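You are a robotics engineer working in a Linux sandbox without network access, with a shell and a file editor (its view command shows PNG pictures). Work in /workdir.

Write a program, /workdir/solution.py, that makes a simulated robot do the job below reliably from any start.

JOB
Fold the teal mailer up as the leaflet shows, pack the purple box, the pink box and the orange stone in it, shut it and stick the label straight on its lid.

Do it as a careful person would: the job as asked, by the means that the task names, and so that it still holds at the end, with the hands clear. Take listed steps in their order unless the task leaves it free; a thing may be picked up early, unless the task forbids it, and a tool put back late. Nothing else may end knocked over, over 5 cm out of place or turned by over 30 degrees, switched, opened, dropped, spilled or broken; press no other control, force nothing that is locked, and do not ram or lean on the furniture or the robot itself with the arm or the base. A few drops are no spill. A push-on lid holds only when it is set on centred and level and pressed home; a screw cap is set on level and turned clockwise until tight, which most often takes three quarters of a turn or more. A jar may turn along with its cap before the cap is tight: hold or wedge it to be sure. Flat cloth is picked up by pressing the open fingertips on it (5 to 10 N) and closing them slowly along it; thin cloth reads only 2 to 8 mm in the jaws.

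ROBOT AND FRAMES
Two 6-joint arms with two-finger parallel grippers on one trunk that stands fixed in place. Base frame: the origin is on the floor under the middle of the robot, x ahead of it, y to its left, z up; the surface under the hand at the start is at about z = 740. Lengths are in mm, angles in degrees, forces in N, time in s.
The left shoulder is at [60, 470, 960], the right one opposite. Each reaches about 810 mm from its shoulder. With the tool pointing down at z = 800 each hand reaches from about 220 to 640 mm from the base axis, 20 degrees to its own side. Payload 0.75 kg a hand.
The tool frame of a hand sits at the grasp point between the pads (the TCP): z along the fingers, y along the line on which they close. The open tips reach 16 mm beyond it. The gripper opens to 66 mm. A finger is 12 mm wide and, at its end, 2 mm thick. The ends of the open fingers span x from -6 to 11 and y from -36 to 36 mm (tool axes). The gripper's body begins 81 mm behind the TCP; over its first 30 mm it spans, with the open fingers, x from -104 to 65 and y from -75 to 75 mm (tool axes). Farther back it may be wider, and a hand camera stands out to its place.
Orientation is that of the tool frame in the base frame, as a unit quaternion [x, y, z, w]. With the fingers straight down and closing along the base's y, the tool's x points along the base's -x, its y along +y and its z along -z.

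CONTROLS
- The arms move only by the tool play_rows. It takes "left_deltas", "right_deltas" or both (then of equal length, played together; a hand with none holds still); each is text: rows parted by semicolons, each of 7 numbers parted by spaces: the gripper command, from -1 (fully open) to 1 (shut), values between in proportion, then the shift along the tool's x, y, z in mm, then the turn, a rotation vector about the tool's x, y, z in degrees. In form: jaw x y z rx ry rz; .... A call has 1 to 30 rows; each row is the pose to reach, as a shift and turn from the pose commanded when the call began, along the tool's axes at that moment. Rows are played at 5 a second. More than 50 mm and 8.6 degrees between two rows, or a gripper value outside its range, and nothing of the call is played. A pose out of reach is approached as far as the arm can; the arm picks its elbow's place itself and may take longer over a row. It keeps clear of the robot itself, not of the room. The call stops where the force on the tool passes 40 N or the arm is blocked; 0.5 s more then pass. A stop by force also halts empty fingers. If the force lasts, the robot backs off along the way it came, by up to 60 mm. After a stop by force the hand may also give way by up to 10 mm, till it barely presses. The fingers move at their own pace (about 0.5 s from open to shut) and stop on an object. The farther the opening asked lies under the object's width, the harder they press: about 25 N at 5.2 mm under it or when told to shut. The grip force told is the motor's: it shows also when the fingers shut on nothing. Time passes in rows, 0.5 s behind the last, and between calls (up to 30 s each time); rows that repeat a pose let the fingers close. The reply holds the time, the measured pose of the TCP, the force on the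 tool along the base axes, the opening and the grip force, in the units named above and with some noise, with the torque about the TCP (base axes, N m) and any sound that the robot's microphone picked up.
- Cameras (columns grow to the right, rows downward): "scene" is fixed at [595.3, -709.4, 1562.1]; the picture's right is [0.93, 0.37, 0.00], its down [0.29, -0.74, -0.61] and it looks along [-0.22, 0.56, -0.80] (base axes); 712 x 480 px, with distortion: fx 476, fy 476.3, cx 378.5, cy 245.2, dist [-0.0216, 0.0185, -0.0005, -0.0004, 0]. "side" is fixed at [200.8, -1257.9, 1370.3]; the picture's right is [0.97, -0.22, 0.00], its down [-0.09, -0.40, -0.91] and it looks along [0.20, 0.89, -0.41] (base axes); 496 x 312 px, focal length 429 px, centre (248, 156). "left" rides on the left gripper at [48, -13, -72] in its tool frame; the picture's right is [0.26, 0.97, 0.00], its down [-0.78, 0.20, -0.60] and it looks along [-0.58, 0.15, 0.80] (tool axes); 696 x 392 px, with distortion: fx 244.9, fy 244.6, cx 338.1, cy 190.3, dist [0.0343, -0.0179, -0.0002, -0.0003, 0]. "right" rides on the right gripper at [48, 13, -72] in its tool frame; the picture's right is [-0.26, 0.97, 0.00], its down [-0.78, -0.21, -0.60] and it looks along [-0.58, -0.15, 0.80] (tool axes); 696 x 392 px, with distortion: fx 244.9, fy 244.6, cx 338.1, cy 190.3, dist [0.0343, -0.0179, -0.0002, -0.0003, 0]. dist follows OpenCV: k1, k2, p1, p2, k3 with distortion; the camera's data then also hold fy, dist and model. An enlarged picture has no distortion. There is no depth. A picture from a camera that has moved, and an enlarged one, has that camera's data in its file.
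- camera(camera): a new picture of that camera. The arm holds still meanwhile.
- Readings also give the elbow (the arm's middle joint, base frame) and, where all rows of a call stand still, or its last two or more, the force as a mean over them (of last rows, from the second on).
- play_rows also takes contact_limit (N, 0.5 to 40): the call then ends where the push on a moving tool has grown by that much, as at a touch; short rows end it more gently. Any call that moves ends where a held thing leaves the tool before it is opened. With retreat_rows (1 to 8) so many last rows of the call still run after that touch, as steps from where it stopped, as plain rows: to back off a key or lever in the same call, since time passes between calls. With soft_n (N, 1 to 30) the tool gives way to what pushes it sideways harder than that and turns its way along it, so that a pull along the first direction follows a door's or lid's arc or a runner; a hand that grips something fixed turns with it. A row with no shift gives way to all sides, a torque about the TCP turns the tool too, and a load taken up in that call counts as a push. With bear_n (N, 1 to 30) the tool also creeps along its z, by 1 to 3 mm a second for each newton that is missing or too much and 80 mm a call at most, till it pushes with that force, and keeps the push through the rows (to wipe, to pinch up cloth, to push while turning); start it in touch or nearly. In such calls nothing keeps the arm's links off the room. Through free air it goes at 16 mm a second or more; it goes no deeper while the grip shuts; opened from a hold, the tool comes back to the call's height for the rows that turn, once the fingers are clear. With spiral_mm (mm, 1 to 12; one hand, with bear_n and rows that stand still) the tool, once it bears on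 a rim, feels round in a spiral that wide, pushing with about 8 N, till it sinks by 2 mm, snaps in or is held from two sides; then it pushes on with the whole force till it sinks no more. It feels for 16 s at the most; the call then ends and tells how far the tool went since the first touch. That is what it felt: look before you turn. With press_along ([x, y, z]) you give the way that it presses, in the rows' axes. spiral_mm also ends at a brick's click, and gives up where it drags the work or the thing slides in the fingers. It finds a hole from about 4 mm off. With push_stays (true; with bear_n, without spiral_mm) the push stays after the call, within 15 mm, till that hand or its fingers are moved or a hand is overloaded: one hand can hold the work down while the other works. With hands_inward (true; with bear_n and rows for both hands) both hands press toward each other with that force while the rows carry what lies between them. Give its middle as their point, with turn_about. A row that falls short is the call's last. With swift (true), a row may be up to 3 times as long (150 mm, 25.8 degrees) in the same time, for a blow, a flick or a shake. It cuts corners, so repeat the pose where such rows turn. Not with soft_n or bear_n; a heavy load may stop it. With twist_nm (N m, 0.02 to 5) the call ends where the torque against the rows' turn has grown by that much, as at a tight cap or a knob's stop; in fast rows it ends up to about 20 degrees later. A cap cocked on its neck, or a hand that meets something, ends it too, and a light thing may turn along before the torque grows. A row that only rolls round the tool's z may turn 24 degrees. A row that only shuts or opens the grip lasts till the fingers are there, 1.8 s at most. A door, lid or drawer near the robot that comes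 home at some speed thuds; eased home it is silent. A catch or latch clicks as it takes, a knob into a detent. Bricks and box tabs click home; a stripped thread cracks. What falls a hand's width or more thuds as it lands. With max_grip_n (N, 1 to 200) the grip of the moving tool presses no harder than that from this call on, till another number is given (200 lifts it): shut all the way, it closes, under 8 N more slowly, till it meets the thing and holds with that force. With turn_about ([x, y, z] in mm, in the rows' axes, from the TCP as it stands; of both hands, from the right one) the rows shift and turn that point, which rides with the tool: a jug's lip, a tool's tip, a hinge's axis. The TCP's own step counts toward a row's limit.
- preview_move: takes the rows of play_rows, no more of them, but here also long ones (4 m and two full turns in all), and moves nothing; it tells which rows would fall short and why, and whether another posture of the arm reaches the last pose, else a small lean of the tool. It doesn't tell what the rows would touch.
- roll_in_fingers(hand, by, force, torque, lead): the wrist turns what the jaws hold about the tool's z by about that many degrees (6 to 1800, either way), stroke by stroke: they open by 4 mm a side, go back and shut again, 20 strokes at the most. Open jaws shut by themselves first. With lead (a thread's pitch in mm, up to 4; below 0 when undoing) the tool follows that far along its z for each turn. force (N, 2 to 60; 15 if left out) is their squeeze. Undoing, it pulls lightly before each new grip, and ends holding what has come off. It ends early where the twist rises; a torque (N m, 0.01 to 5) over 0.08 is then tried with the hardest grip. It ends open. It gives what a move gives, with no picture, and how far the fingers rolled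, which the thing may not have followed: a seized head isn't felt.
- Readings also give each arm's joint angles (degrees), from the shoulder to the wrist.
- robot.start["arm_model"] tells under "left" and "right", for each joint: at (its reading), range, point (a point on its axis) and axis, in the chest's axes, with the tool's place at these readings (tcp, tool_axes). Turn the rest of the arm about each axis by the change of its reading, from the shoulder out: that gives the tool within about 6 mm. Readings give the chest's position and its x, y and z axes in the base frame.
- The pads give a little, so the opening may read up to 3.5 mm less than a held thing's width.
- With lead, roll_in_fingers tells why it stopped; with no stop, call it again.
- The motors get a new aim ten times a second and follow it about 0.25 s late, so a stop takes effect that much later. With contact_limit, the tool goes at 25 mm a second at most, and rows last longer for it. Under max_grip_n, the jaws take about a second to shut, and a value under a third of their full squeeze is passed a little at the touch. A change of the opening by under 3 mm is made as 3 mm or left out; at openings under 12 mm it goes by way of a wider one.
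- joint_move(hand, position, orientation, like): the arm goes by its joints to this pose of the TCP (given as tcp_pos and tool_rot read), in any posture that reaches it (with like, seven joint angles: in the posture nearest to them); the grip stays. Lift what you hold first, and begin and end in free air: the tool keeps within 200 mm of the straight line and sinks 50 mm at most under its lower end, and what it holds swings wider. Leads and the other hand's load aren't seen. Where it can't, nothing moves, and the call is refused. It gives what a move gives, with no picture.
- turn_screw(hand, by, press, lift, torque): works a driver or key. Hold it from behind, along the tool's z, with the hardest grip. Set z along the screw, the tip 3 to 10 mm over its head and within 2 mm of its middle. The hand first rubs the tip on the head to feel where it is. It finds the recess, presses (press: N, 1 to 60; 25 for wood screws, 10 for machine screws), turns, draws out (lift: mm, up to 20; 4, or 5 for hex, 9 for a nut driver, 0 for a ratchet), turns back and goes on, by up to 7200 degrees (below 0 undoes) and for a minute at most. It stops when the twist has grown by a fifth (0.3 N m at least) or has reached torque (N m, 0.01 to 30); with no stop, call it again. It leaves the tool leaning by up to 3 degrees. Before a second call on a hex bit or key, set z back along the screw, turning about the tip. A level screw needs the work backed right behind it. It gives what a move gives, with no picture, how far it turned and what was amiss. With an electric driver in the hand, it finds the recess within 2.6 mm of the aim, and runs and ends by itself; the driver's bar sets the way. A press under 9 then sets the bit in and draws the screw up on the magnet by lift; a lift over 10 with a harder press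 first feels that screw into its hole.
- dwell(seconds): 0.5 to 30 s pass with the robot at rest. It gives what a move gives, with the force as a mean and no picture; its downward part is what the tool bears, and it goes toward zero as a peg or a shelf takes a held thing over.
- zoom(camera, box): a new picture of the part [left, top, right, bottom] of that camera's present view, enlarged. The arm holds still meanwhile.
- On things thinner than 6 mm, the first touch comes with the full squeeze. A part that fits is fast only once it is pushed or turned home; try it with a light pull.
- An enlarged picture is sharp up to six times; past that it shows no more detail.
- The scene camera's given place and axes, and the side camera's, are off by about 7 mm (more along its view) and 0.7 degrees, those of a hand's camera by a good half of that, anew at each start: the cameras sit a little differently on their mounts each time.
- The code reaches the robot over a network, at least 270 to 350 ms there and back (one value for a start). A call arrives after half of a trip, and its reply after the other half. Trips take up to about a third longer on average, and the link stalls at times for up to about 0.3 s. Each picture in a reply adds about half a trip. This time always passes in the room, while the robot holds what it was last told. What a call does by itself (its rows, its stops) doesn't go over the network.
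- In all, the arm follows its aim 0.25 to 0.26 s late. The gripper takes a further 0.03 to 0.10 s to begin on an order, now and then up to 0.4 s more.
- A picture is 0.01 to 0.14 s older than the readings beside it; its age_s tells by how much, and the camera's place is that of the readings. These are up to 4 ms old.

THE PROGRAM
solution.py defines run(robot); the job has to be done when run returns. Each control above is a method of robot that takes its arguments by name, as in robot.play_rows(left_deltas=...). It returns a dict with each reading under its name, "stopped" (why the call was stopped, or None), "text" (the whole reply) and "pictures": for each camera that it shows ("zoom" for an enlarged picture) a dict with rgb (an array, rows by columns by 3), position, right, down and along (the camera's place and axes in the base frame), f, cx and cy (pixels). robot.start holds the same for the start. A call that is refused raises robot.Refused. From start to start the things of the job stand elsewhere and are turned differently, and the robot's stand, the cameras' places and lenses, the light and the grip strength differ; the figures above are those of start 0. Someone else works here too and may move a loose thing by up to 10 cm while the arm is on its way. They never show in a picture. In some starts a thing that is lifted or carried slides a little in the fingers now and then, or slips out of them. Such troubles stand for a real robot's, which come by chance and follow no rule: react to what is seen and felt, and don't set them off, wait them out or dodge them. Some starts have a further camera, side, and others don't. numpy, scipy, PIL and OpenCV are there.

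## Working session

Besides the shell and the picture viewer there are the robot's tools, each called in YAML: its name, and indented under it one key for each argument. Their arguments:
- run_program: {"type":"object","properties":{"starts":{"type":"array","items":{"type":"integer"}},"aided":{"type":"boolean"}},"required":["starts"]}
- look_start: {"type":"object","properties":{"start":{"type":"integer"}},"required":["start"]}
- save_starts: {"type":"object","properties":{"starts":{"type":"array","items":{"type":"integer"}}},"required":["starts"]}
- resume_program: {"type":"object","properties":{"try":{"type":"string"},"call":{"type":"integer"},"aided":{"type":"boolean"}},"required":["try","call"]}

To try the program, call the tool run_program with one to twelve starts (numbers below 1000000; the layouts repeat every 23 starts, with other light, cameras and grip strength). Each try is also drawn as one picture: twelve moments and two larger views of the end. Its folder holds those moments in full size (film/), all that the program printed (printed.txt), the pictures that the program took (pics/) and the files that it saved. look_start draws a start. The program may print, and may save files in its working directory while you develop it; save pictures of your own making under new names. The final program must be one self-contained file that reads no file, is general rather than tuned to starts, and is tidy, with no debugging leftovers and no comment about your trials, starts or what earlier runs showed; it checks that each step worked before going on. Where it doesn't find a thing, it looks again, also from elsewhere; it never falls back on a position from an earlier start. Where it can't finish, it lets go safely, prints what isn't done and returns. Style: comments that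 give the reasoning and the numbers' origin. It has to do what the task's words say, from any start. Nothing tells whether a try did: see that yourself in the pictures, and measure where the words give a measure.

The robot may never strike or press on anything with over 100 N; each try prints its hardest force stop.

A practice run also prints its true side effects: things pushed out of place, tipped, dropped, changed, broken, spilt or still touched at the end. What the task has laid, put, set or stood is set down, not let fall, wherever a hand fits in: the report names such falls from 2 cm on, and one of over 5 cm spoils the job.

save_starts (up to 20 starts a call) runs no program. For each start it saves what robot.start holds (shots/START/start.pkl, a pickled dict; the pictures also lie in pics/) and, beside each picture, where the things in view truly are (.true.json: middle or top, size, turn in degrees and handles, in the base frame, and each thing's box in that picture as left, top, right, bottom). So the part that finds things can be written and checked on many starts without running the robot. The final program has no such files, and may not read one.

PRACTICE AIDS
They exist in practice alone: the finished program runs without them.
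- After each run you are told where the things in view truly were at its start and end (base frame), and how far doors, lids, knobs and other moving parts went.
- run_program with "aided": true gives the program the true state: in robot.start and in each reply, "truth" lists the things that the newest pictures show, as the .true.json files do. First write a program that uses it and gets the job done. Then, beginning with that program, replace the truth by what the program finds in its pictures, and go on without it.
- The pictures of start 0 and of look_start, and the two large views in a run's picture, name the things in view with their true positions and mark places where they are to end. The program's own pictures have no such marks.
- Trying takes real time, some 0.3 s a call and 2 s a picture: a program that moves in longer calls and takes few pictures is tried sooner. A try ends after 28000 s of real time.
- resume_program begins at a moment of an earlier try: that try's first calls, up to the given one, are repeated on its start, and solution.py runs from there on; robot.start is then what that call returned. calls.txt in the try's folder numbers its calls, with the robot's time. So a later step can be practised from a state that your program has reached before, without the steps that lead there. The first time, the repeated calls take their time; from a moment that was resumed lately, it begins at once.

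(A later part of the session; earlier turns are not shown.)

View /workdir/m.png

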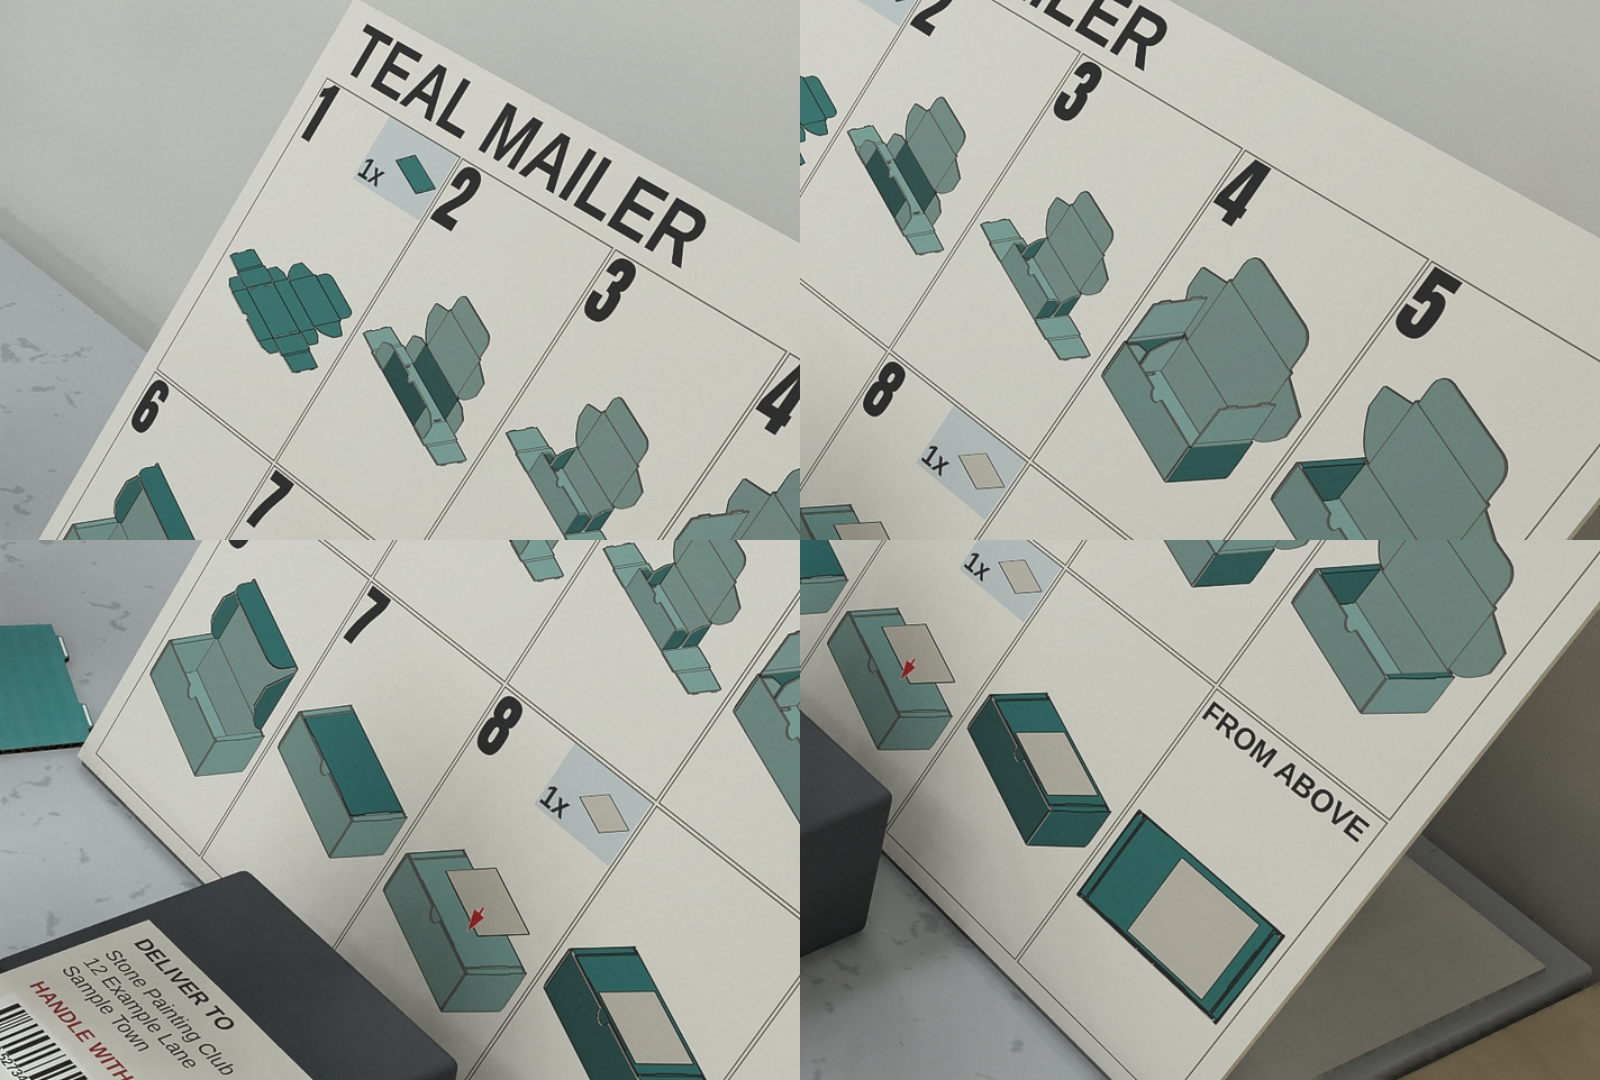

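View /workdir/runs/003_start2/pics/005_zoom.png

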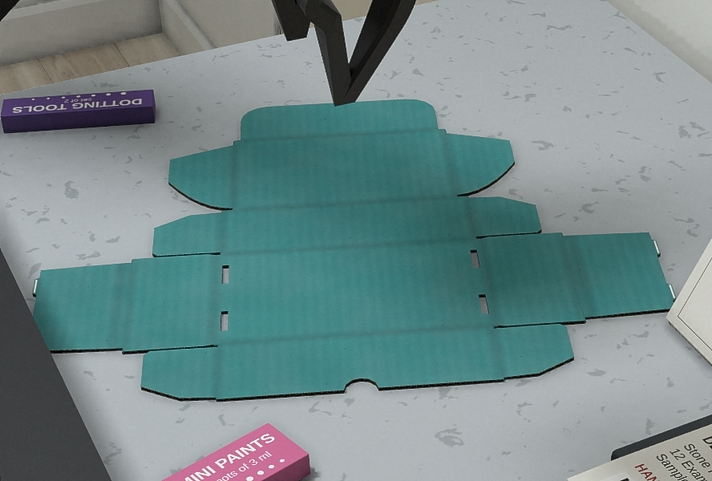

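```bash
cd /workdir; cat > t2.py <<'E'
import json,glob,pickle,numpy as np,cv2,collections
D=collections.defaultdict(list)
for s in range(23):
    T={}
    for f in glob.glob(f'shots/{s}/pics/*.true.json'):
        for t in json.load(open(f))['things']: T[t['name']]=t
    m=T['teal mailer']; a=np.radians(m['yaw']); R=np.array([[np.cos(a),np.sin(a),0],[-np.sin(a),np.cos(a),0],[0,0,1]]); c=np.array(m['centre']);c[2]=0
    for n,t in T.items():
        if 'pivot' in t:
            h=t.get('handles',[t['centre']])[0]
            D[n].append(np.r_[R@(t['centre']-c),R@(t['pivot']-c),R@t['axis'],R@(h-c),t['shut_open']])
        elif not n.startswith('teal'): D['_'+n].append(np.r_[t.get('centre',t.get('top')),t['size'],t['yaw']])
np.set_printoptions(precision=1,suppress=True,linewidth=200)
for n in sorted(D): print(n,len(D[n]),np.mean(D[n],0), np.std(D[n],0).max().round(1))
print(np.array(D['_mailer leaflet']))
for s in range(23):
    d=pickle.load(open(f'shots/{s}/start.pkl','rb'))
    print(s,list(d['pictures']),d['left_tcp_pos'],d['right_tcp_pos'],d['chest position'],d['pictures']['scene']['position'],d['pictures']['scene']['f'],d['pictures']['scene']['rgb'].shape,d['pictures']['left']['rgb'].shape,d['pictures']['left']['f'])
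E
python3 t2.py
```

```text
_label 23 [ 447.4 -291.7  815.   100.    92.     0.   -90.8] 87.2
_label feeder 12 [ 455.6 -299.7  777.   120.   118.    75.   -89.4] 57.8
_mailer leaflet 1 [ 601. -383.  873.  420.  193.  265.  -89.] 0.0
_orange stone 23 [ 391.7 -266.2  749.    53.    83.    18.    -3.5] 135.5
_pink box 23 [ 327.8 -303.7  748.    78.    40.    16.    -1.4] 112.1
_purple box 23 [398.  330.2 748.  118.   28.   16.   44.1] 97.1
teal mailer back wall 21 [ -0.2  81.9 741.   -0.1  52.7 741.    1.    0.    0.   -0.2  81.9 741.   90.    0. ] 0.6
teal mailer front wall 20 [  0.  -81.  741.   -0.1 -52.4 741.   -1.   -0.    0.    0.  -81.  741.   90.    0. ] 0.6
teal mailer left back ear 21 [-113.    80.1  741.   -90.1   82.2  741.    -0.     1.     0.  -130.6   76.4  741.    90.     0. ] 0.8
teal mailer left front ear 18 [-112.7  -80.3  741.   -89.9  -82.4  741.    -0.     1.     0.  -130.3  -76.3  741.    90.     0. ] 0.7
teal mailer left inner wall 14 [-186.6   -0.   741.  -158.2   -0.1  741.    -0.     1.     0.  -207.5   -0.1  741.    90.     0. ] 1.1
teal mailer left lid wing 13 [-103.4  162.   741.   -82.2  159.9  741.    -0.     1.     0.  -123.4  172.4  741.    90.     0. ] 1.1
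teal mailer left outer wall 21 [-122.5    0.1  741.   -93.4    0.1  741.    -0.     1.     0.  -122.5    0.1  741.    90.     0. ] 0.8
teal mailer left wall top 20 [-155.    -0.1  741.  -151.4   -0.   741.    -0.     1.     0.  -155.    -0.1  741.    90.     0. ] 1.0
teal mailer lid 12 [ -0.2 161.9 741.   -0.1 110.7 741.    1.    0.    0.   -0.2 161.9 741.   90.    0. ] 1.0
teal mailer right back ear 7 [112.5  80.5 741.   89.6  82.6 741.    0.   -1.    0.  129.9  76.7 741.   90.    0. ] 0.7
teal mailer right front ear 14 [113.  -79.8 741.   90.  -82.  741.    0.   -1.    0.  130.5 -76.1 741.   90.    0. ] 0.8
teal mailer right inner wall 12 [186.6   0.2 741.  158.1   0.3 741.    0.   -1.    0.  207.2   0.4 741.   90.    0. ] 1.1
teal mailer right lid wing 3 [102.7 162.1 741.   81.9 160.1 741.    0.   -1.    0.  122.8 172.3 741.   90.    0. ] 1.4
teal mailer right outer wall 10 [122.6   0.4 741.   93.4   0.4 741.    0.   -1.    0.  122.6   0.4 741.   90.    0. ] 0.7
teal mailer right wall top 11 [154.8   0.3 741.  151.2   0.1 741.    0.   -1.    0.  154.8   0.3 741.   90.    0. ] 0.8
[[ 601. -383.  873.  420.  193.  265.  -89.]]
0 ['scene', 'right', 'left', 'side'] [344.6, 70.5, 986.7] [370.1, -191.3, 1029.9] [-0.0, -0.0, 960.1] [ 595.3 -709.4 1562.1] 476.0 (480, 712, 3) (392, 696, 3) 244.9
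1 ['scene', 'right', 'left', 'side'] [338.0, 98.5, 1006.0] [375.9, -273.2, 1060.4] [0.1, -0.0, 959.8] [-564.3  922.7 1999.3] 663.2 (480, 712, 3) (392, 696, 3) 244.9
2 ['scene', 'right', 'left', 'side'] [336.7, 106.2, 1024.8] [324.0, -139.3, 1031.9] [0.0, 0.1, 960.1] [  68.5 -806.5 1381.3] 663.2 (480, 712, 3) (392, 696, 3) 244.9
3 ['scene', 'right', 'left', 'side'] [333.0, 116.3, 1034.0] [391.0, -233.8, 1029.5] [-0.1, -0.1, 960.0] [-171.2 -742.9 1849.7] 663.2 (480, 712, 3) (392, 696, 3) 244.9
4 ['scene', 'right', 'left', 'side'] [287.7, 19.5, 1052.3] [362.0, -327.0, 1076.3] [0.1, -0.0, 960.1] [-194.2  414.  1474.5] 538.4 (480, 712, 3) (392, 696, 3) 244.9
5 ['scene', 'right', 'left', 'side'] [346.8, 60.6, 1000.4] [408.0, -379.9, 1056.9] [0.1, -0.0, 959.9] [ -34.4 -790.9 1950.7] 663.2 (480, 712, 3) (392, 696, 3) 244.9
6 ['scene', 'right', 'left', 'side'] [328.9, 257.8, 1069.1] [334.1, -111.7, 993.6] [-0.0, 0.1, 959.7] [  94.3 -621.9 1940.9] 663.2 (480, 712, 3) (392, 696, 3) 244.9
7 ['scene', 'right', 'left', 'side'] [339.8, 94.4, 1001.3] [394.4, -307.4, 1030.0] [0.1, -0.0, 960.1] [-154.4 -433.6 1587.3] 596.1 (480, 712, 3) (392, 696, 3) 244.9
8 ['scene', 'right', 'left', 'side'] [372.2, 189.5, 1017.4] [324.2, -138.5, 992.4] [-0.1, 0.0, 960.0] [ 182.  -770.6 1397.4] 663.2 (480, 712, 3) (392, 696, 3) 244.9
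9 ['scene', 'right', 'left', 'side'] [369.1, 195.0, 1003.3] [370.9, -190.4, 982.1] [0.0, -0.2, 960.0] [ -83.4 -534.7 1553.7] 571.2 (480, 712, 3) (392, 696, 3) 244.9
10 ['scene', 'right', 'left', 'side'] [287.3, -9.4, 980.4] [352.1, -371.3, 1021.6] [0.0, -0.2, 960.1] [ -21.6 -760.  1957.3] 663.2 (480, 712, 3) (392, 696, 3) 244.9
11 ['scene', 'right', 'left', 'side'] [371.9, 190.7, 1026.6] [330.4, -123.0, 1041.3] [-0.0, -0.0, 960.0] [ 113.3 -999.2 1720.1] 663.2 (480, 712, 3) (392, 696, 3) 244.9
12 ['scene', 'right', 'left', 'side'] [351.1, 24.3, 994.7] [311.2, -333.5, 1023.1] [-0.0, 0.1, 960.0] [ -263.9 -1027.   2213.8] 663.2 (480, 712, 3) (392, 696, 3) 244.9
13 ['scene', 'right', 'left', 'side'] [346.7, 60.2, 1019.7] [360.1, -211.0, 1032.4] [0.2, -0.1, 960.1] [-570.2 -927.6 2009.4] 663.2 (480, 712, 3) (392, 696, 3) 244.9
14 ['scene', 'right', 'left', 'side'] [373.6, 185.4, 986.0] [322.9, -142.4, 1027.4] [0.1, 0.0, 959.9] [ 444.7  550.4 1630.2] 493.6 (480, 712, 3) (392, 696, 3) 244.9
15 ['scene', 'right', 'left', 'side'] [335.7, 106.8, 1000.8] [413.4, -278.6, 1047.7] [-0.1, 0.0, 960.1] [ 260.6 -795.1 1447.1] 576.2 (480, 712, 3) (392, 696, 3) 244.9
16 ['scene', 'right', 'left', 'side'] [356.0, 217.8, 1009.5] [274.4, -89.1, 1056.9] [0.1, 0.0, 959.8] [ 183.1 -681.4 1471. ] 663.2 (480, 712, 3) (392, 696, 3) 244.9
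17 ['scene', 'right', 'left', 'side'] [374.9, 182.0, 983.8] [339.2, -94.0, 990.7] [-0.1, -0.0, 960.1] [ -135.1 -1038.9  2122.6] 663.2 (480, 712, 3) (392, 696, 3) 244.9
18 ['scene', 'right', 'left', 'side'] [286.2, -23.3, 947.3] [325.7, -358.0, 1000.4] [0.1, 0.0, 959.9] [ -37.1 -821.6 1968.7] 634.3 (480, 712, 3) (392, 696, 3) 244.9
19 ['scene', 'right', 'left', 'side'] [317.2, 154.6, 1049.3] [260.3, -125.6, 1075.2] [0.0, 0.1, 960.3] [-243.8  603.5 1399.4] 663.2 (480, 712, 3) (392, 696, 3) 244.9
20 ['scene', 'right', 'left', 'side'] [388.8, 150.4, 948.6] [325.9, -135.6, 1020.7] [-0.2, -0.1, 959.9] [ 168.1 -742.8 1416.5] 630.5 (480, 712, 3) (392, 696, 3) 244.9
21 ['scene', 'right', 'left', 'side'] [286.6, -13.4, 947.1] [345.6, -441.8, 1068.6] [-0.0, 0.1, 959.9] [-228.8 -958.6 2259. ] 663.2 (480, 712, 3) (392, 696, 3) 244.9
22 ['scene', 'right', 'left', 'side'] [287.2, 21.6, 1064.8] [330.7, -304.2, 1040.8] [0.0, -0.1, 959.8] [ 578.6  533.  1460.4] 467.1 (480, 712, 3) (392, 696, 3) 244.9
```

```bash
cd /workdir; pip list 2>/dev/null | head -40; which gcc g++ cc; mkdir -p dev; cat > dev/lib0.py <<'E'
import numpy as np, cv2, pickle, os
from scipy.spatial.transform import Rotation as Rot, Slerp
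np.set_printoptions(precision=1,suppress=True,linewidth=200)
def unit(v):
    v=np.asarray(v,float); return v/np.linalg.norm(v)
def frame(z,y):
    z=unit(z); y=np.asarray(y,float); y=unit(y-z*(y@z)); return np.column_stack([np.cross(y,z),y,z])
def rv(R): return Rot.from_matrix(R).as_rotvec(degrees=True)
def rot(axis,deg): return Rot.from_rotvec(unit(axis)*deg,degrees=True).as_matrix()
class Bot:
    def __init__(s,robot):
        s.robot=robot; s.r=robot.start; s.n=0
        s.cmd={h:s.read(h) for h in ('left','right')}; s.jaw={'left':-1.,'right':-1.}
    def read(s,h):
        return np.array(s.r[h+'_tcp_pos'],float),Rot.from_quat(s.r[h+'_tool_rot']).as_matrix()
    def call(s,name,**k):
        r=getattr(s.robot,name)(**k); s.n+=1
        if 'left_tcp_pos' in r: s.r=r
        return r
    def path(s,h,ways,step,turn):
        p,R=s.cmd[h]; out=[]; j=s.jaw[h]
        for w in ways:
            q,Q=np.asarray(w[0],float),w[1]
            if len(w)>2: j=w[2]
            d=rv(R.T@Q); n=max(1,int(np.ceil(max(np.linalg.norm(q-p)/step,np.linalg.norm(d)/turn))))
            for i in range(1,n+1): out.append((p+(q-p)*i/n,R@Rot.from_rotvec(d*i/n,degrees=True).as_matrix(),j))
            p,R=q,Q
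        return out
    def go(s,left=None,right=None,step=40,turn=8,**k):
        P={h:s.path(h,w,step,turn) for h,w in (('left',left),('right',right)) if w}
        n=max(map(len,P.values()))
        for h in P: P[h]+=[P[h][-1]]*(n-len(P[h]))
        for i in range(0,n,30):
            a={}
            for h in P:
                p,R=s.cmd[h]
                a[h+'_deltas']='; '.join('%.3f '%j+' '.join('%.3f'%v for v in np.r_[R.T@(q-p),rv(R.T@Q)]) for q,Q,j in P[h][i:i+30])
            r=s.call('play_rows',**a,**k)
            for h in P:
                q,Q,j=P[h][i:i+30][-1]; s.cmd[h]=(q,Q); s.jaw[h]=j
            if r['stopped']:
                print('STOP',r['stopped']); break
        return r
    def show(s,h,tag=''):
        p,R=s.read(h); q,Q=s.cmd[h]
        print(s.n,tag,h,'read',p,'-cmd',p-q,rv(R@Q.T),'F',np.array(s.r[h+'_ft_force']),'q',np.array(s.r[h+'_joint angles']),'o',s.r[h+'_opening'])
E
cat > solution.py <<'E'
import sys; sys.path.insert(0,'/workdir/dev')
from lib0 import *
def run(robot):
    b=Bot(robot); log=[]
    D=frame([0,0,-1],[0,1,0])
    r=b.go(right=[([330,-380,1030],D)]); print(r['text']); print(list(r), list(r.get('pictures',{})))
    b.show('right')
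    def shot(h):
        r=b.call('camera',camera=h); log.append((h,{k:v for k,v in b.r.items() if k!='pictures'},r['pictures'][h])); b.show(h); return r
    for p,z,y in [([330,100,1000],[0,0,-1],[0,1,0]),([400,60,1000],[-.3,0,-1],[0,1,0]),([420,120,980],[-.5,0,-1],[0,1,0]),([330,60,900],[0,0,-1],[0,1,0]),([330,60,850],[0,-.5,-1],[0,1,0]),([380,60,850],[0,-.5,-1],[1,0,0]),([380,0,820],[.2,-1,-1],[1,0,0]),([380,160,900],[0,0,-1],[1,0,0])]:
        b.go(left=[(p,frame(z,y))]); r=shot('left')
    print(r['text'])
    b.go(left=[([330,380,1030],D)])
    r=b.call('camera',camera='scene')
    r=b.call('zoom',camera='scene',box=[330,120,560,290])
    for p,z,y in [([330,-40,1000],[0,0,-1],[0,1,0]),([330,-40,900],[0,0,-1],[0,1,0]),([330,20,850],[0,.5,-1],[0,1,0]),([380,20,850],[0,.5,-1],[-1,0,0]),([380,80,820],[.2,1,-1],[-1,0,0])]:
        b.go(right=[(p,frame(z,y))]); r=shot('right')
    pickle.dump(log,open('log.pkl','wb'))
E
```

```text
which: no gcc in (/usr/local/sbin:/usr/local/bin:/usr/sbin:/usr/bin:/sbin:/bin)
which: no g++ in (/usr/local/sbin:/usr/local/bin:/usr/sbin:/usr/bin:/sbin:/bin)
which: no cc in (/usr/local/sbin:/usr/local/bin:/usr/sbin:/usr/bin:/sbin:/bin)
```

run_program:
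  starts: [0]

```text
start 0: the program ran to its end; ended at 37 s after 30 calls; force stops 0; side effects: none; picture: runs/004_start0/film.png
truly, at the start (base frame, mm): teal mailer middle [381.0, 49.0, 741.0], turned -98.0 degrees; purple box middle [580.0, 199.0, 748.0], turned 20.0 degrees; teal mailer inside top [385.0, 48.0, 743.0], turned -98.0 degrees; pink box middle [355.0, -234.0, 748.0], turned 34.0 degrees; orange stone middle [581.0, -182.0, 749.0], turned 150.0 degrees; label middle [453.0, -355.0, 815.0], turned -90.0 degrees; teal mailer front wall middle [301.0, 59.0, 741.0], turned to -0.0 degrees (shut 90.0, open 0.0); teal mailer left front ear middle [316.0, 171.0, 741.0], turned to -0.0 degrees (shut 90.0, open 0.0); teal mailer left outer wall middle [397.0, 170.0, 741.0], turned to -0.0 degrees (shut 90.0, open 0.0); teal mailer back wall middle [462.0, 38.0, 741.0], turned to -0.0 degrees (shut 90.0, open 0.0); teal mailer right front ear middle [287.0, -53.0, 741.0], turned to -0.0 degrees (shut 90.0, open 0.0); teal mailer right outer wall middle [365.0, -73.0, 741.0], turned to -0.0 degrees (shut 90.0, open 0.0); teal mailer left wall top middle [401.0, 202.0, 741.0], turned to 0.0 degrees (shut 90.0, open 0.0); teal mailer left back ear middle [475.0, 150.0, 741.0], turned to 0.0 degrees (shut 90.0, open 0.0); teal mailer right inner wall middle [357.0, -136.0, 741.0], turned to 0.0 degrees (shut 90.0, open 0.0); teal mailer right wall top middle [361.0, -105.0, 741.0], turned to 0.0 degrees (shut 90.0, open 0.0)
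truly, at the end (base frame, mm): teal mailer middle [381.0, 49.0, 741.0], turned -98.0 degrees; purple box middle [580.0, 199.0, 748.0], turned 20.0 degrees; teal mailer inside top [385.0, 48.0, 743.0], turned -98.0 degrees; pink box middle [355.0, -234.0, 748.0], turned 34.0 degrees; orange stone middle [581.0, -182.0, 749.0], turned 150.0 degrees; label middle [453.0, -355.0, 815.0], turned -90.0 degrees; teal mailer front wall middle [301.0, 59.0, 741.0], turned to -0.0 degrees (shut 90.0, open 0.0); teal mailer left outer wall middle [397.0, 170.0, 741.0], turned to -0.0 degrees (shut 90.0, open 0.0); teal mailer left front ear middle [316.0, 171.0, 741.0], turned to -0.0 degrees (shut 90.0, open 0.0); teal mailer back wall middle [462.0, 38.0, 741.0], turned to -0.0 degrees (shut 90.0, open 0.0); teal mailer left wall top middle [401.0, 202.0, 741.0], turned to 0.0 degrees (shut 90.0, open 0.0); teal mailer left back ear middle [475.0, 150.0, 741.0], turned to 0.0 degrees (shut 90.0, open 0.0); teal mailer left inner wall middle [405.0, 234.0, 741.0], turned to 0.0 degrees (shut 90.0, open 0.0); teal mailer right outer wall middle [365.0, -73.0, 741.0], turned to -0.0 degrees (shut 90.0, open 0.0); teal mailer right front ear middle [287.0, -53.0, 741.0], turned to -0.0 degrees (shut 90.0, open 0.0); teal mailer right back ear middle [446.0, -74.0, 741.0], turned to 0.0 degrees (shut 90.0, open 0.0)
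truly, parts that move: teal mailer front wall turns from 90 (shut) to 0 (open) degrees: -0 at the start, -0 to -0 on the way, -0 at the end; teal mailer left front ear turns from 90 (shut) to 0 (open) degrees: -0 at the start, -0 to -0 on the way, -0 at the end; teal mailer left outer wall turns from 90 (shut) to 0 (open) degrees: -0 at the start, -0 to -0 on the way, -0 at the end; teal mailer back wall turns from 90 (shut) to 0 (open) degrees: -0 at the start, -0 to -0 on the way, -0 at the end; teal mailer right front ear turns from 90 (shut) to 0 (open) degrees: -0 at the start, -0 to -0 on the way, -0 at the end; teal mailer right outer wall turns from 90 (shut) to 0 (open) degrees: -0 at the start, -0 to -0 on the way, -0 at the end; teal mailer left wall top turns from 90 (shut) to 0 (open) degrees: 0 at the start, 0 to 0 on the way, 0 at the end; teal mailer left back ear turns from 90 (shut) to 0 (open) degrees: 0 at the start, 0 to 0 on the way, 0 at the end
n: [-0.0, -0.0, 960.1]
chest axes: [[1.0, 0.0, 0.0], [0.0, 1.0, 0.0], [0.0, 0.0, 1.0]]
['stopped', 'text', 't', 'left_tcp_pos', 'left_tool_rot', 'left_ft_force', 'left_wrist_torque', 'left_opening', 'left_gripper_force', 'left_joint angles', 'left_elbow', 'right_tcp_pos', 'right_tool_rot', 'right_ft_force', 'right_wrist_torque', 'right_opening', 'right_gripper_force', 'right_joint angles', 'right_elbow', "right joints allow a turn about the tool's z of", 'chest position', 'chest axes', 'pictures'] []
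1  right read [ 332.1 -377.  1029.6] -cmd [ 2.1  3.  -0.4] [0.3 0.2 0. ] F [3.9 0.3 0.8] q [ 18.6 -13.1   0.  110.    0.4  83.2  18.5] o 66.0
3  left read [331.2  98.2 994.4] -cmd [ 1.2 -1.8 -5.6] [ 0.6  0.5 -0.2] F [ 3.7 -5.1  1.1] q [53.9 21.2  0.  73.4  0.  86.2 53.7] o 66.0
5  left read [ 392.2   65.7 1002.4] -cmd [-7.8  5.7  2.4] [ 0.3 -1.8 -0.2] F [-1.4  2.1  0.7] q [ 46.5  54.9   0.   13.2  12.6 121.9  52.1] o 66.0
7  left read [415.4 125.6 970.1] -cmd [-4.6  5.6 -9.9] [ 0.8 -1.   0.3] F [11.1 -7.4  1.5] q [ 38.1  48.1   0.   35.3  16.8 116.5  43.5] o 66.0
9  left read [322.6  64.3 890.8] -cmd [-7.4  4.3 -9.2] [ 0.5 -0.7 -0.2] F [ 4.3 -5.8 -1.3] q [57.4 29.8  0.  79.7 -0.8 70.5 57.5] o 66.0
11  left read [325.8  64.6 840.9] -cmd [-4.2  4.6 -9.1] [ 1.  -1.2 -0.2] F [ 3.3 -4.7 -1.8] q [ 50.6  24.5   0.  104.   27.9  33.9  29.1] o 66.0
13  left read [375.1  64.5 851. ] -cmd [-4.9  4.5  1. ] [-0.3 -1.4  0.1] F [-3.3  3.2  0.8] q [ 45.4  28.    0.   95.9  28.7  38.8 -64.7] o 66.0
15  left read [379.5   1.8 825.1] -cmd [-0.5  1.8  5.1] [-0.2 -2.4 -0.8] F [0.4 0.8 1.3] q [  48.8   34.9    0.    99.2   80.9   20.3 -112.1] o 66.0
17  left read [373.1 166.3 889. ] -cmd [ -6.9   6.3 -11. ] [ 0.5 -0.6 -0.2] F [ 1.1 -1.  -2.4] q [ 44.5  21.4   0.   94.   -0.9  64.5 -45.2] o 66.0
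taken
22  right read [326.6 -41.1 998.7] -cmd [-3.4 -1.1 -1.3] [-0.2 -0.3  0.5] F [-3.9 -4.8 -1.5] q [58.3 30.9  0.  56.8 -0.3 92.3 57.8] o 66.0
24  right read [328.5 -39.9 905.9] -cmd [-1.5  0.1  5.9] [ 0.1 -0.5  0.3] F [0.3 1.  1.6] q [58.2 33.4  0.  70.5 -0.3 75.8 57.9] o 66.0
26  right read [330.3  20.5 854.5] -cmd [0.3 0.5 4.5] [-0.2 -0.4  0.4] F [0.3 1.1 1.5] q [56.1 34.4  0.  83.5 21.7 41.6 41.9] o 66.0
28  right read [378.9  20.4 851.2] -cmd [-1.1  0.4  1.2] [-0.3  0.1 -0.1] F [-3.2 -4.6  0.1] q [ 51.6  40.1   0.   73.6  21.9  47.4 -50.6] o 66.0
30  right read [381.5  81.9 825.8] -cmd [1.5 1.9 5.8] [-0.1 -0.7  0.4] F [0.8 0.2 1.5] q [ 54.6  45.1   0.   78.1  51.8  21.6 -75.9] o 66.0
```

```bash
cd /workdir; head -c 1200 runs/004_start0/printed.txt; ls runs/004_start0/pics | grep png | tr '\n' ' '; cat > mont.py <<'E'
import sys,cv2,numpy as np,glob
# mont.py cols width files...
cols=int(sys.argv[1]); w=int(sys.argv[2]); fs=sys.argv[3:]
ims=[]
for f in fs:
    i=cv2.imread(f); i=cv2.resize(i,(w,int(i.shape[0]*w/i.shape[1])),interpolation=cv2.INTER_AREA)
    cv2.putText(i,f.split('/')[-1][:-4],(3,14),0,.5,(0,255,255),1); ims.append(i)
rows=[]
for k in range(0,len(ims),cols):
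    r=ims[k:k+cols]; h=max(i.shape[0] for i in r)
    r=[np.pad(i,((0,h-i.shape[0]),(0,0),(0,0))) for i in r]+[np.zeros((h,w,3),np.uint8)]*(cols-len(r))
    rows.append(np.hstack(r))
cv2.imwrite('/workdir/m.png',np.vstack(rows))
E
python3 mont.py 3 520 $(ls runs/004_start0/pics/*.png | grep -v 000_)
```

```text
t: 1.7
left_tcp_pos: [345.0, 70.0, 985.9]
left_tool_rot: [0.002, 1.0, 0.005, -0.003]
left_ft_force: [3.0, -3.6, 1.0]
left_wrist_torque: [0.07, 0.12, 0.0]
left_opening: 66.0
left_gripper_force: 0.1
left_joint angles: [54.5, 28.0, 0.0, 64.1, 0.1, 88.6, 54.3]
left_elbow: [172.0, 311.8, 1197.2]
right_tcp_pos: [332.1, -377.0, 1029.6]
right_tool_rot: [0.0, 1.0, 0.003, -0.002]
right_ft_force: [3.9, 0.3, 0.8]
right_wrist_torque: [0.01, 0.14, -0.01]
right_opening: 66.0
right_gripper_force: 0.0
right_joint angles: [18.6, -13.1, 0.0, 110.0, 0.4, 83.2, 18.5]
right_elbow: [51.0, -473.1, 1266.0]
right joints allow a turn about the tool's z of: [150.0, -190.0]
chest position: [-0.0, -0.0, 960.1]
chest axes: [[1.0, 0.0, 0.0], [0.0, 1.0, 0.0], [0.0, 0.0, 1.0]]
['stopped', 'text', 't', 'left_tcp_pos', 'left_tool_rot', 'left_ft_force', 'left_wrist_torque', 'left_opening', 'left_gripper_force', 'left_joint angles', 'left_elbow', 'right_tcp_pos', 'right_tool_rot', 'right_ft_force', 'right_wrist_torque', 'right_opening', 'right_gripper_force', 'right_joint angles', 'right_elbow', "right joints allow a turn about the tool's z of", 'chest position', 'chest axes', 'pictures'] []
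1  right read [ 332.1 -377.000_left.png 000_right.png 000_scene.png 000_side.png 003_left.png 005_left.png 008_left.png 010_left.png 013_left.png 015_left.png 018_left.png 020_left.png 023_scene.png 024_zoom.png 026_right.png 029_right.png 031_right.png 034_right.png 036_right.png 
```

View /workdir/m.png

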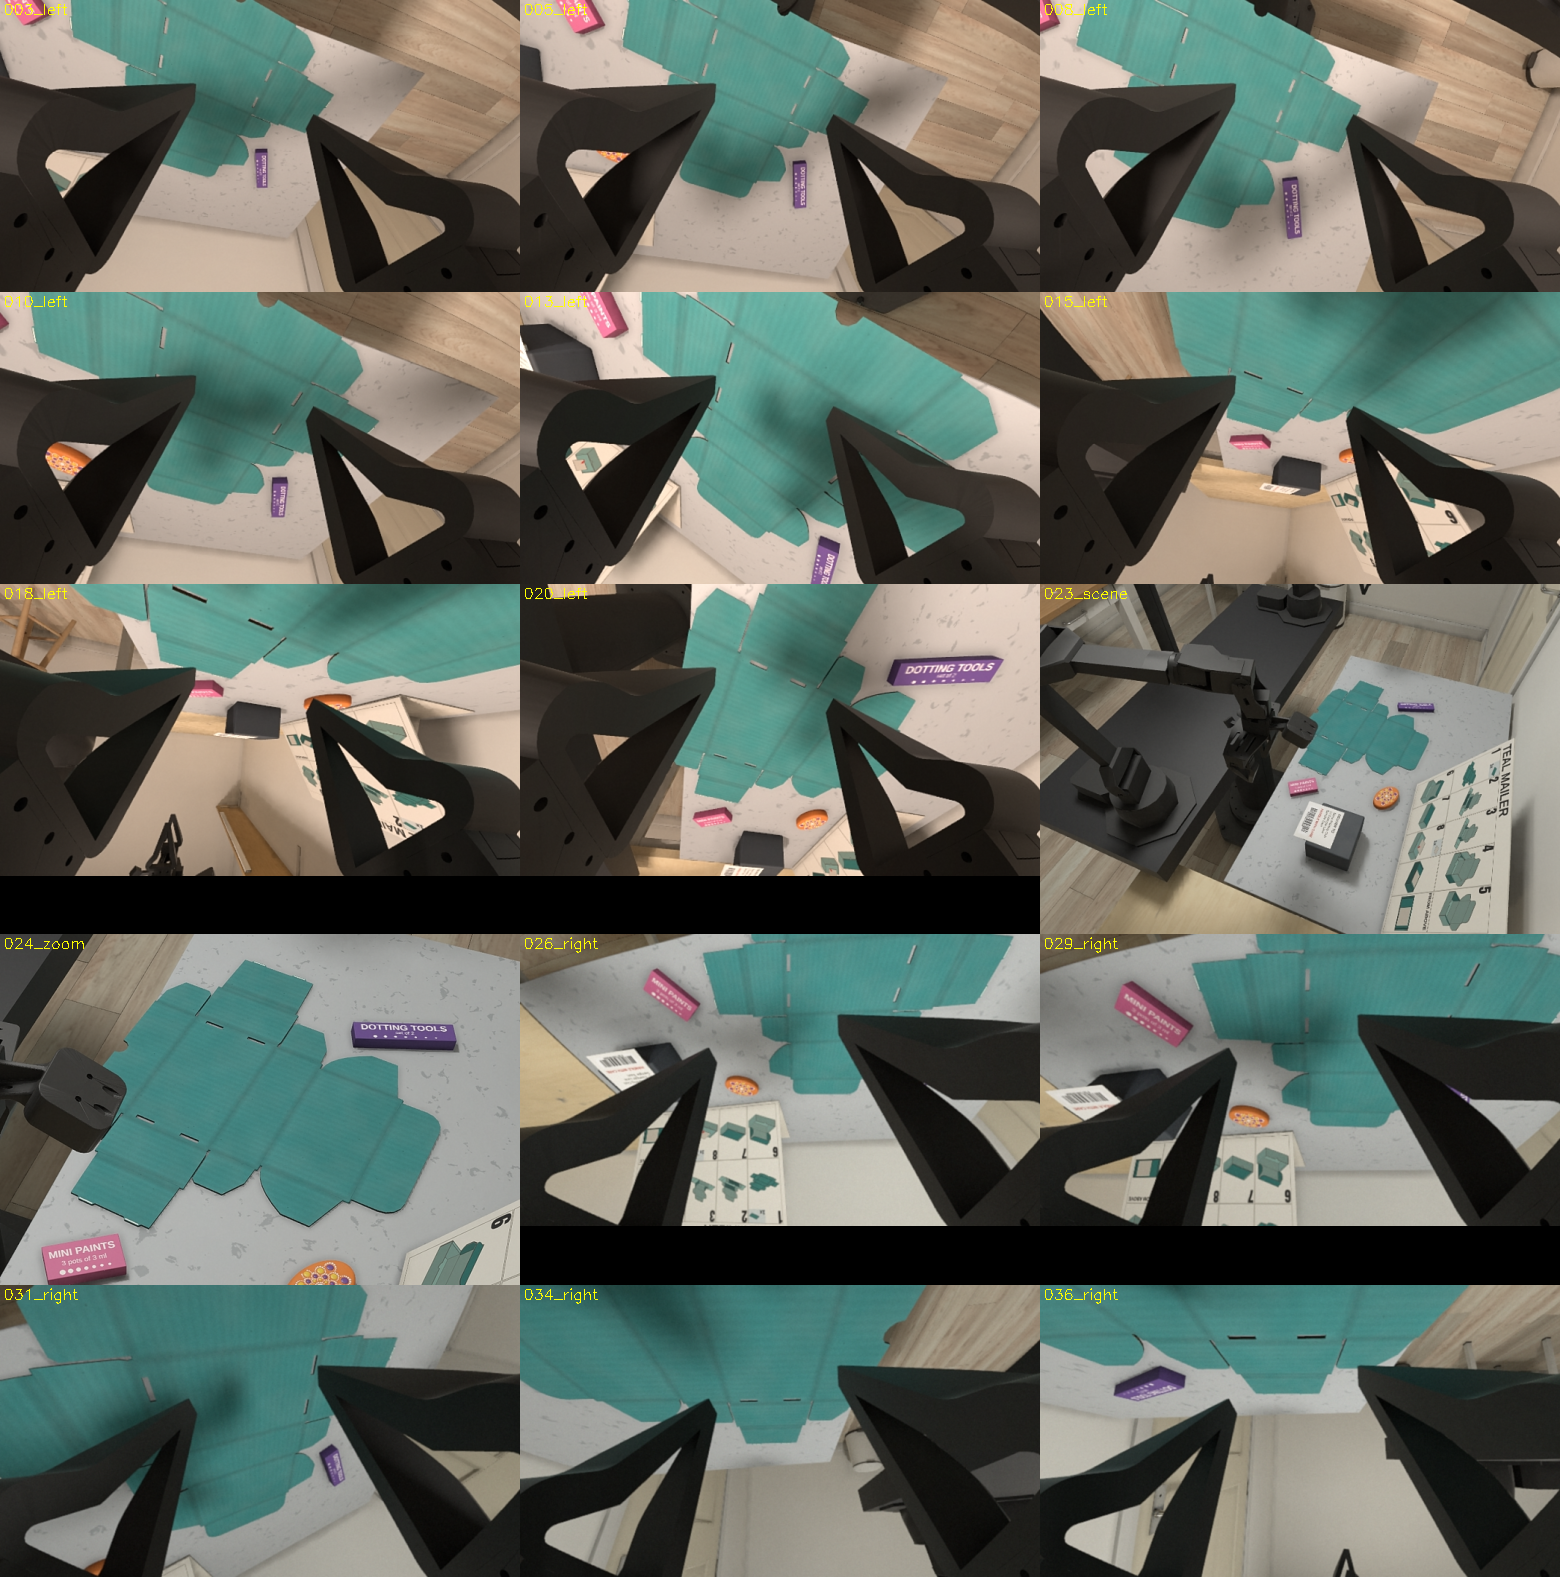

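```bash
cd /workdir; cat > t3.py <<'E'
import json,numpy as np,cv2
def rect(f,c,yaw,S=3,z=743):
    cam=json.load(open(f+'.json')); im=cv2.imread(f+'.png')
    X,Y=np.meshgrid(np.arange(-240,240,1/S),np.arange(290,-130,-1/S))
    a=np.radians(yaw); P=np.stack([c[0]+X*np.cos(a)-Y*np.sin(a),c[1]+X*np.sin(a)+Y*np.cos(a),X*0+z],-1)-cam['position']
    d=P@cam['along']; u=cam['cx']+cam['f']*(P@cam['right'])/d-.5; v=cam['cy']+cam['f']*(P@cam['down'])/d-.5
    return cv2.remap(im,u.astype('f4'),v.astype('f4'),cv2.INTER_CUBIC)
if __name__=='__main__':
    o=rect('runs/004_start0/pics/024_zoom',(381,49),-97.5)
    for x in range(-240,240,20):
        cv2.line(o,((x+240)*3,0),((x+240)*3,12),(0,0,255)); cv2.putText(o,str(x),((x+240)*3-12,25),0,.4,(0,0,200))
    for y in range(-120,290,20):
        cv2.line(o,(0,(290-y)*3),(12,(290-y)*3),(0,0,255)); cv2.putText(o,str(y),(14,(290-y)*3+4),0,.4,(0,0,200))
    cv2.imwrite('m.png',o)
E
python3 t3.py
```

```text
(no output)
```

View /workdir/m.png

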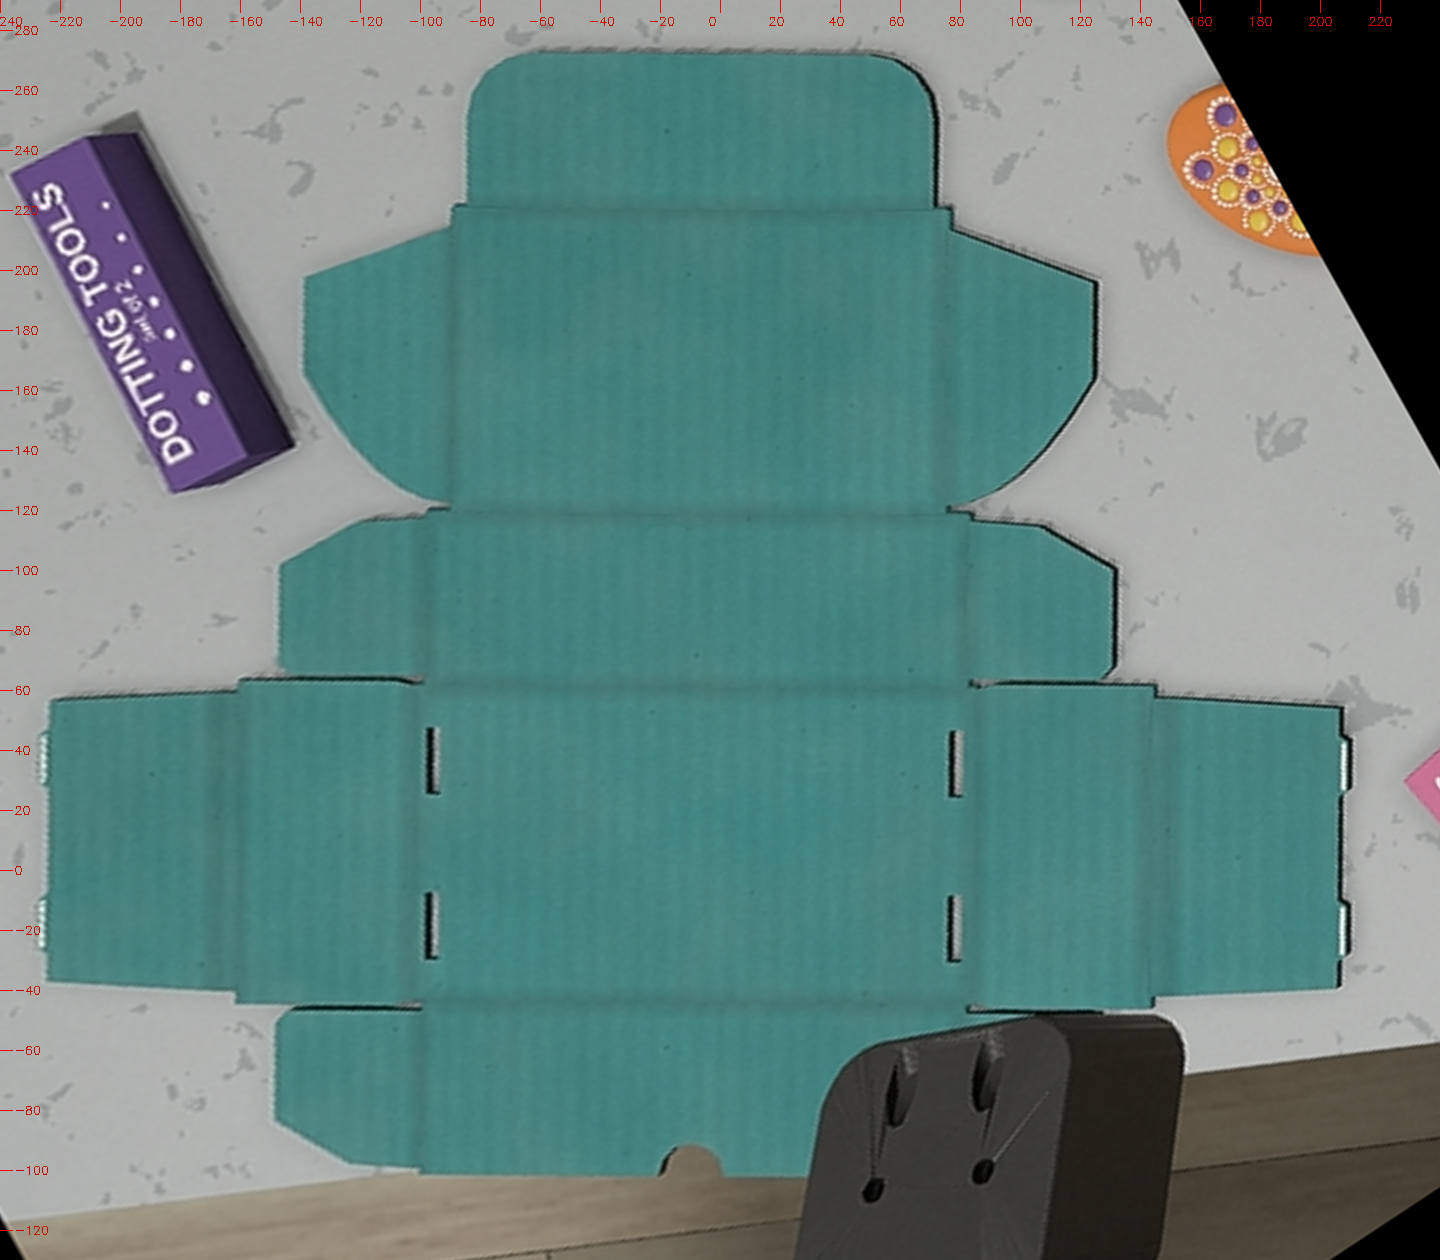

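```bash
cd /workdir; cat > dev/vis0.py <<'E'
import numpy as np, cv2, json
from scipy.spatial.transform import Rotation as Rot
from scipy.optimize import least_squares
class Cam:
    def __init__(s,d):
        s.p=np.array(d['position'],float); R=np.column_stack([d['right'],d['down'],d['along']]).astype(float)
        u,_,v=np.linalg.svd(R); s.R=u@v; s.f=d['f']; s.fy=d.get('fy',d['f']); s.c=np.array([d['cx'],d['cy']],float); s.dist=list(d.get('dist') or [0]*5); s.rgb=d.get('rgb')
    def project(s,P,p=None,R=None):
        q=(np.asarray(P,float)-(s.p if p is None else p))@(s.R if R is None else R); z=np.maximum(q[...,2],1e-3); x=q[...,0]/z; y=q[...,1]/z
        k1,k2,p1,p2,k3=s.dist; r=np.minimum(x*x+y*y,3.2); g=1+r*(k1+r*(k2+r*k3))
        return np.stack([s.f*(x*g+2*p1*x*y+p2*(r+2*x*x)),s.fy*(y*g+p1*(r+2*y*y)+2*p2*x*y)],-1)+s.c-.5
def load(f):
    d=json.load(open(f[:-4]+'.json')); d['rgb']=cv2.imread(f)[...,::-1].copy(); return Cam(d)
HALF=[(0,-100),(7,-103),(10,-110),(91,-110),(91,-108.5),(114,-108),(139.5,-93),(139.5,-59),(135,-55),(135,-54),(152.7,-54),(152.7,-50),(215.2,-46.7),(215.2,46.7),(152.7,50),(152.7,54),(135,54),(135,55),(139.5,59),(139.5,93),(114,108),(91,108.5),(91,112),(83,112),(83,113),(100,118.5),(110,126.5),(120,139),(132,157),(132,189),(83,205),(83,213.3),(78,213.3),(78,240),(76,250),(71,257.5),(63,262.5),(54,264)]
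OUT=np.array(HALF+[(-x,y) for x,y in HALF[:0:-1]],float)
def samples(poly,step=3):
    P=[];T=[]
    for a,b in zip(poly,np.roll(poly,-1,0)):
        L=np.linalg.norm(b-a)
        if L<6: continue
        for t in np.arange(2,L-1.9,step): P.append(a+(b-a)*t/L); T.append((b-a)/L)
    return np.array(P),np.array(T)
def teal(rgb):
    f=rgb.astype('f4'); return (f[...,1]*.7+f[...,2]*.3-f[...,0])/(f[...,1]+f[...,0]+30)
def samp(im,uv): return cv2.remap(im,uv[...,0].astype('f4'),uv[...,1].astype('f4'),cv2.INTER_LINEAR,borderValue=np.nan)
def fitcam(cam,P,T,ranges=(30,20,12,8,5,3,3)):
    t=teal(cam.rgb); g=cam.rgb.astype('f4')[...,0]
    x=np.zeros(6)
    def pose(x): return cam.p+x[:3],Rot.from_rotvec(x[3:],degrees=True).as_matrix()@cam.R
    for rg in ranges:
        p,R=pose(x); uv=cam.project(P,p,R); N=np.cross(T,[0,0,1])
        d=cam.project(P+T*.5,p,R)-uv; n=np.stack([d[:,1],-d[:,0]],1); n/=np.linalg.norm(n,axis=1)[:,None]+1e-9
        n*=np.sign(np.sum(n*(cam.project(P+N*.5,p,R)-uv),1))[:,None]
        k=np.arange(-rg-3,rg+3.1,.5); L=uv[:,None]+n[:,None]*k[None,:,None]
        a=samp(t,L); b=samp(g,L)
        e=a[:,4:-8]-a[:,8:-4]
        e=np.where((a[:,:-12]>.15)&(a[:,12:]<.08)&(b[:,12:]>70),e,0); e=np.nan_to_num(e); i=e.argmax(1); ok=e.max(1)>.08
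        ii=np.clip(i,1,e.shape[1]-2); r=np.arange(len(i)); w=np.stack([e[r,ii-1],e[r,ii],e[r,ii+1]],1)+1e-6
        off=k[6:-6][ii]+.5*(w[:,2]-w[:,0])/w.sum(1); tg=uv+n*off[:,None]
        f=lambda x:np.r_[np.sum((cam.project(P[ok],*pose(x))-tg[ok])*n[ok],1),x*.01]
        s=least_squares(f,x,loss='cauchy',f_scale=max(.5,rg/5)); x=s.x
    return x,pose(x),ok.sum(),np.median(abs(s.fun[:-6]))
E
cat > t4.py <<'E'
import sys; sys.path.insert(0,'dev')
from vis0 import *
import pickle
np.set_printoptions(precision=1,suppress=True,linewidth=200)
def world(c,yaw):
    P,T=samples(OUT); R=Rot.from_euler('z',yaw,degrees=True).as_matrix()
    return np.c_[P,np.zeros(len(P))]@R.T+[c[0],c[1],743],np.c_[T,np.zeros(len(P))]@R.T
P,T=world((381,49),-97.5)
for k,(h,r,pic) in enumerate(pickle.load(open('runs/004_start0/log.pkl','rb'))):
    cam=Cam(pic); x,(p,R),n,res=fitcam(cam,P,T)
    tcp=np.array(r[h+'_tcp_pos']); tr=p+R@cam.R.T@(tcp-cam.p); Rt=Rot.from_quat(r[h+'_tool_rot']).as_matrix()
    print(h,tcp,'dcam',x[:3],'rot',x[3:],'rot_tool',Rt.T@x[3:],'dTCP',tr-tcp,n,round(res,2),np.array(r[h+'_joint angles']).round())
    im=cam.rgb[...,::-1].copy()
    for u in cam.project(P,p,R): 
        if abs(u).max()<2000: cv2.circle(im,tuple(np.round(u).astype(int)),0,(0,0,255),-1)
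    cv2.imwrite(f'/tmp/c{k:02d}.png',im)
E
python3 t4.py; python3 mont.py 2 696 /tmp/c03.png /tmp/c04.png /tmp/c07.png /tmp/c10.png
```

```text
Traceback (most recent call last):
  File "/workdir/t4.py", line 10, in <module>
    cam=Cam(pic); x,(p,R),n,res=fitcam(cam,P,T)
  File "/workdir/dev/vis0.py", line 7, in __init__
    u,_,v=np.linalg.svd(R); s.R=u@v; s.f=d['f']; s.fy=d.get('fy',d['f']); s.c=np.array([d['cx'],d['cy']],float); s.dist=list(d.get('dist') or [0]*5); s.rgb=d.get('rgb')
                                                                                                                             ^^^^^^^^^^^^^^^^^^^^^^
ValueError: The truth value of an array with more than one element is ambiguous. Use a.any() or a.all()
[ WARN:0@0.008] global loadsave.cpp:275 findDecoder imread_('/tmp/c03.png'): can't open/read file: check file path/integrity
Traceback (most recent call last):
  File "/workdir/mont.py", line 6, in <module>
    i=cv2.imread(f); i=cv2.resize(i,(w,int(i.shape[0]*w/i.shape[1])),interpolation=cv2.INTER_AREA)
                                           ^^^^^^^
AttributeError: 'NoneType' object has no attribute 'shape'
```

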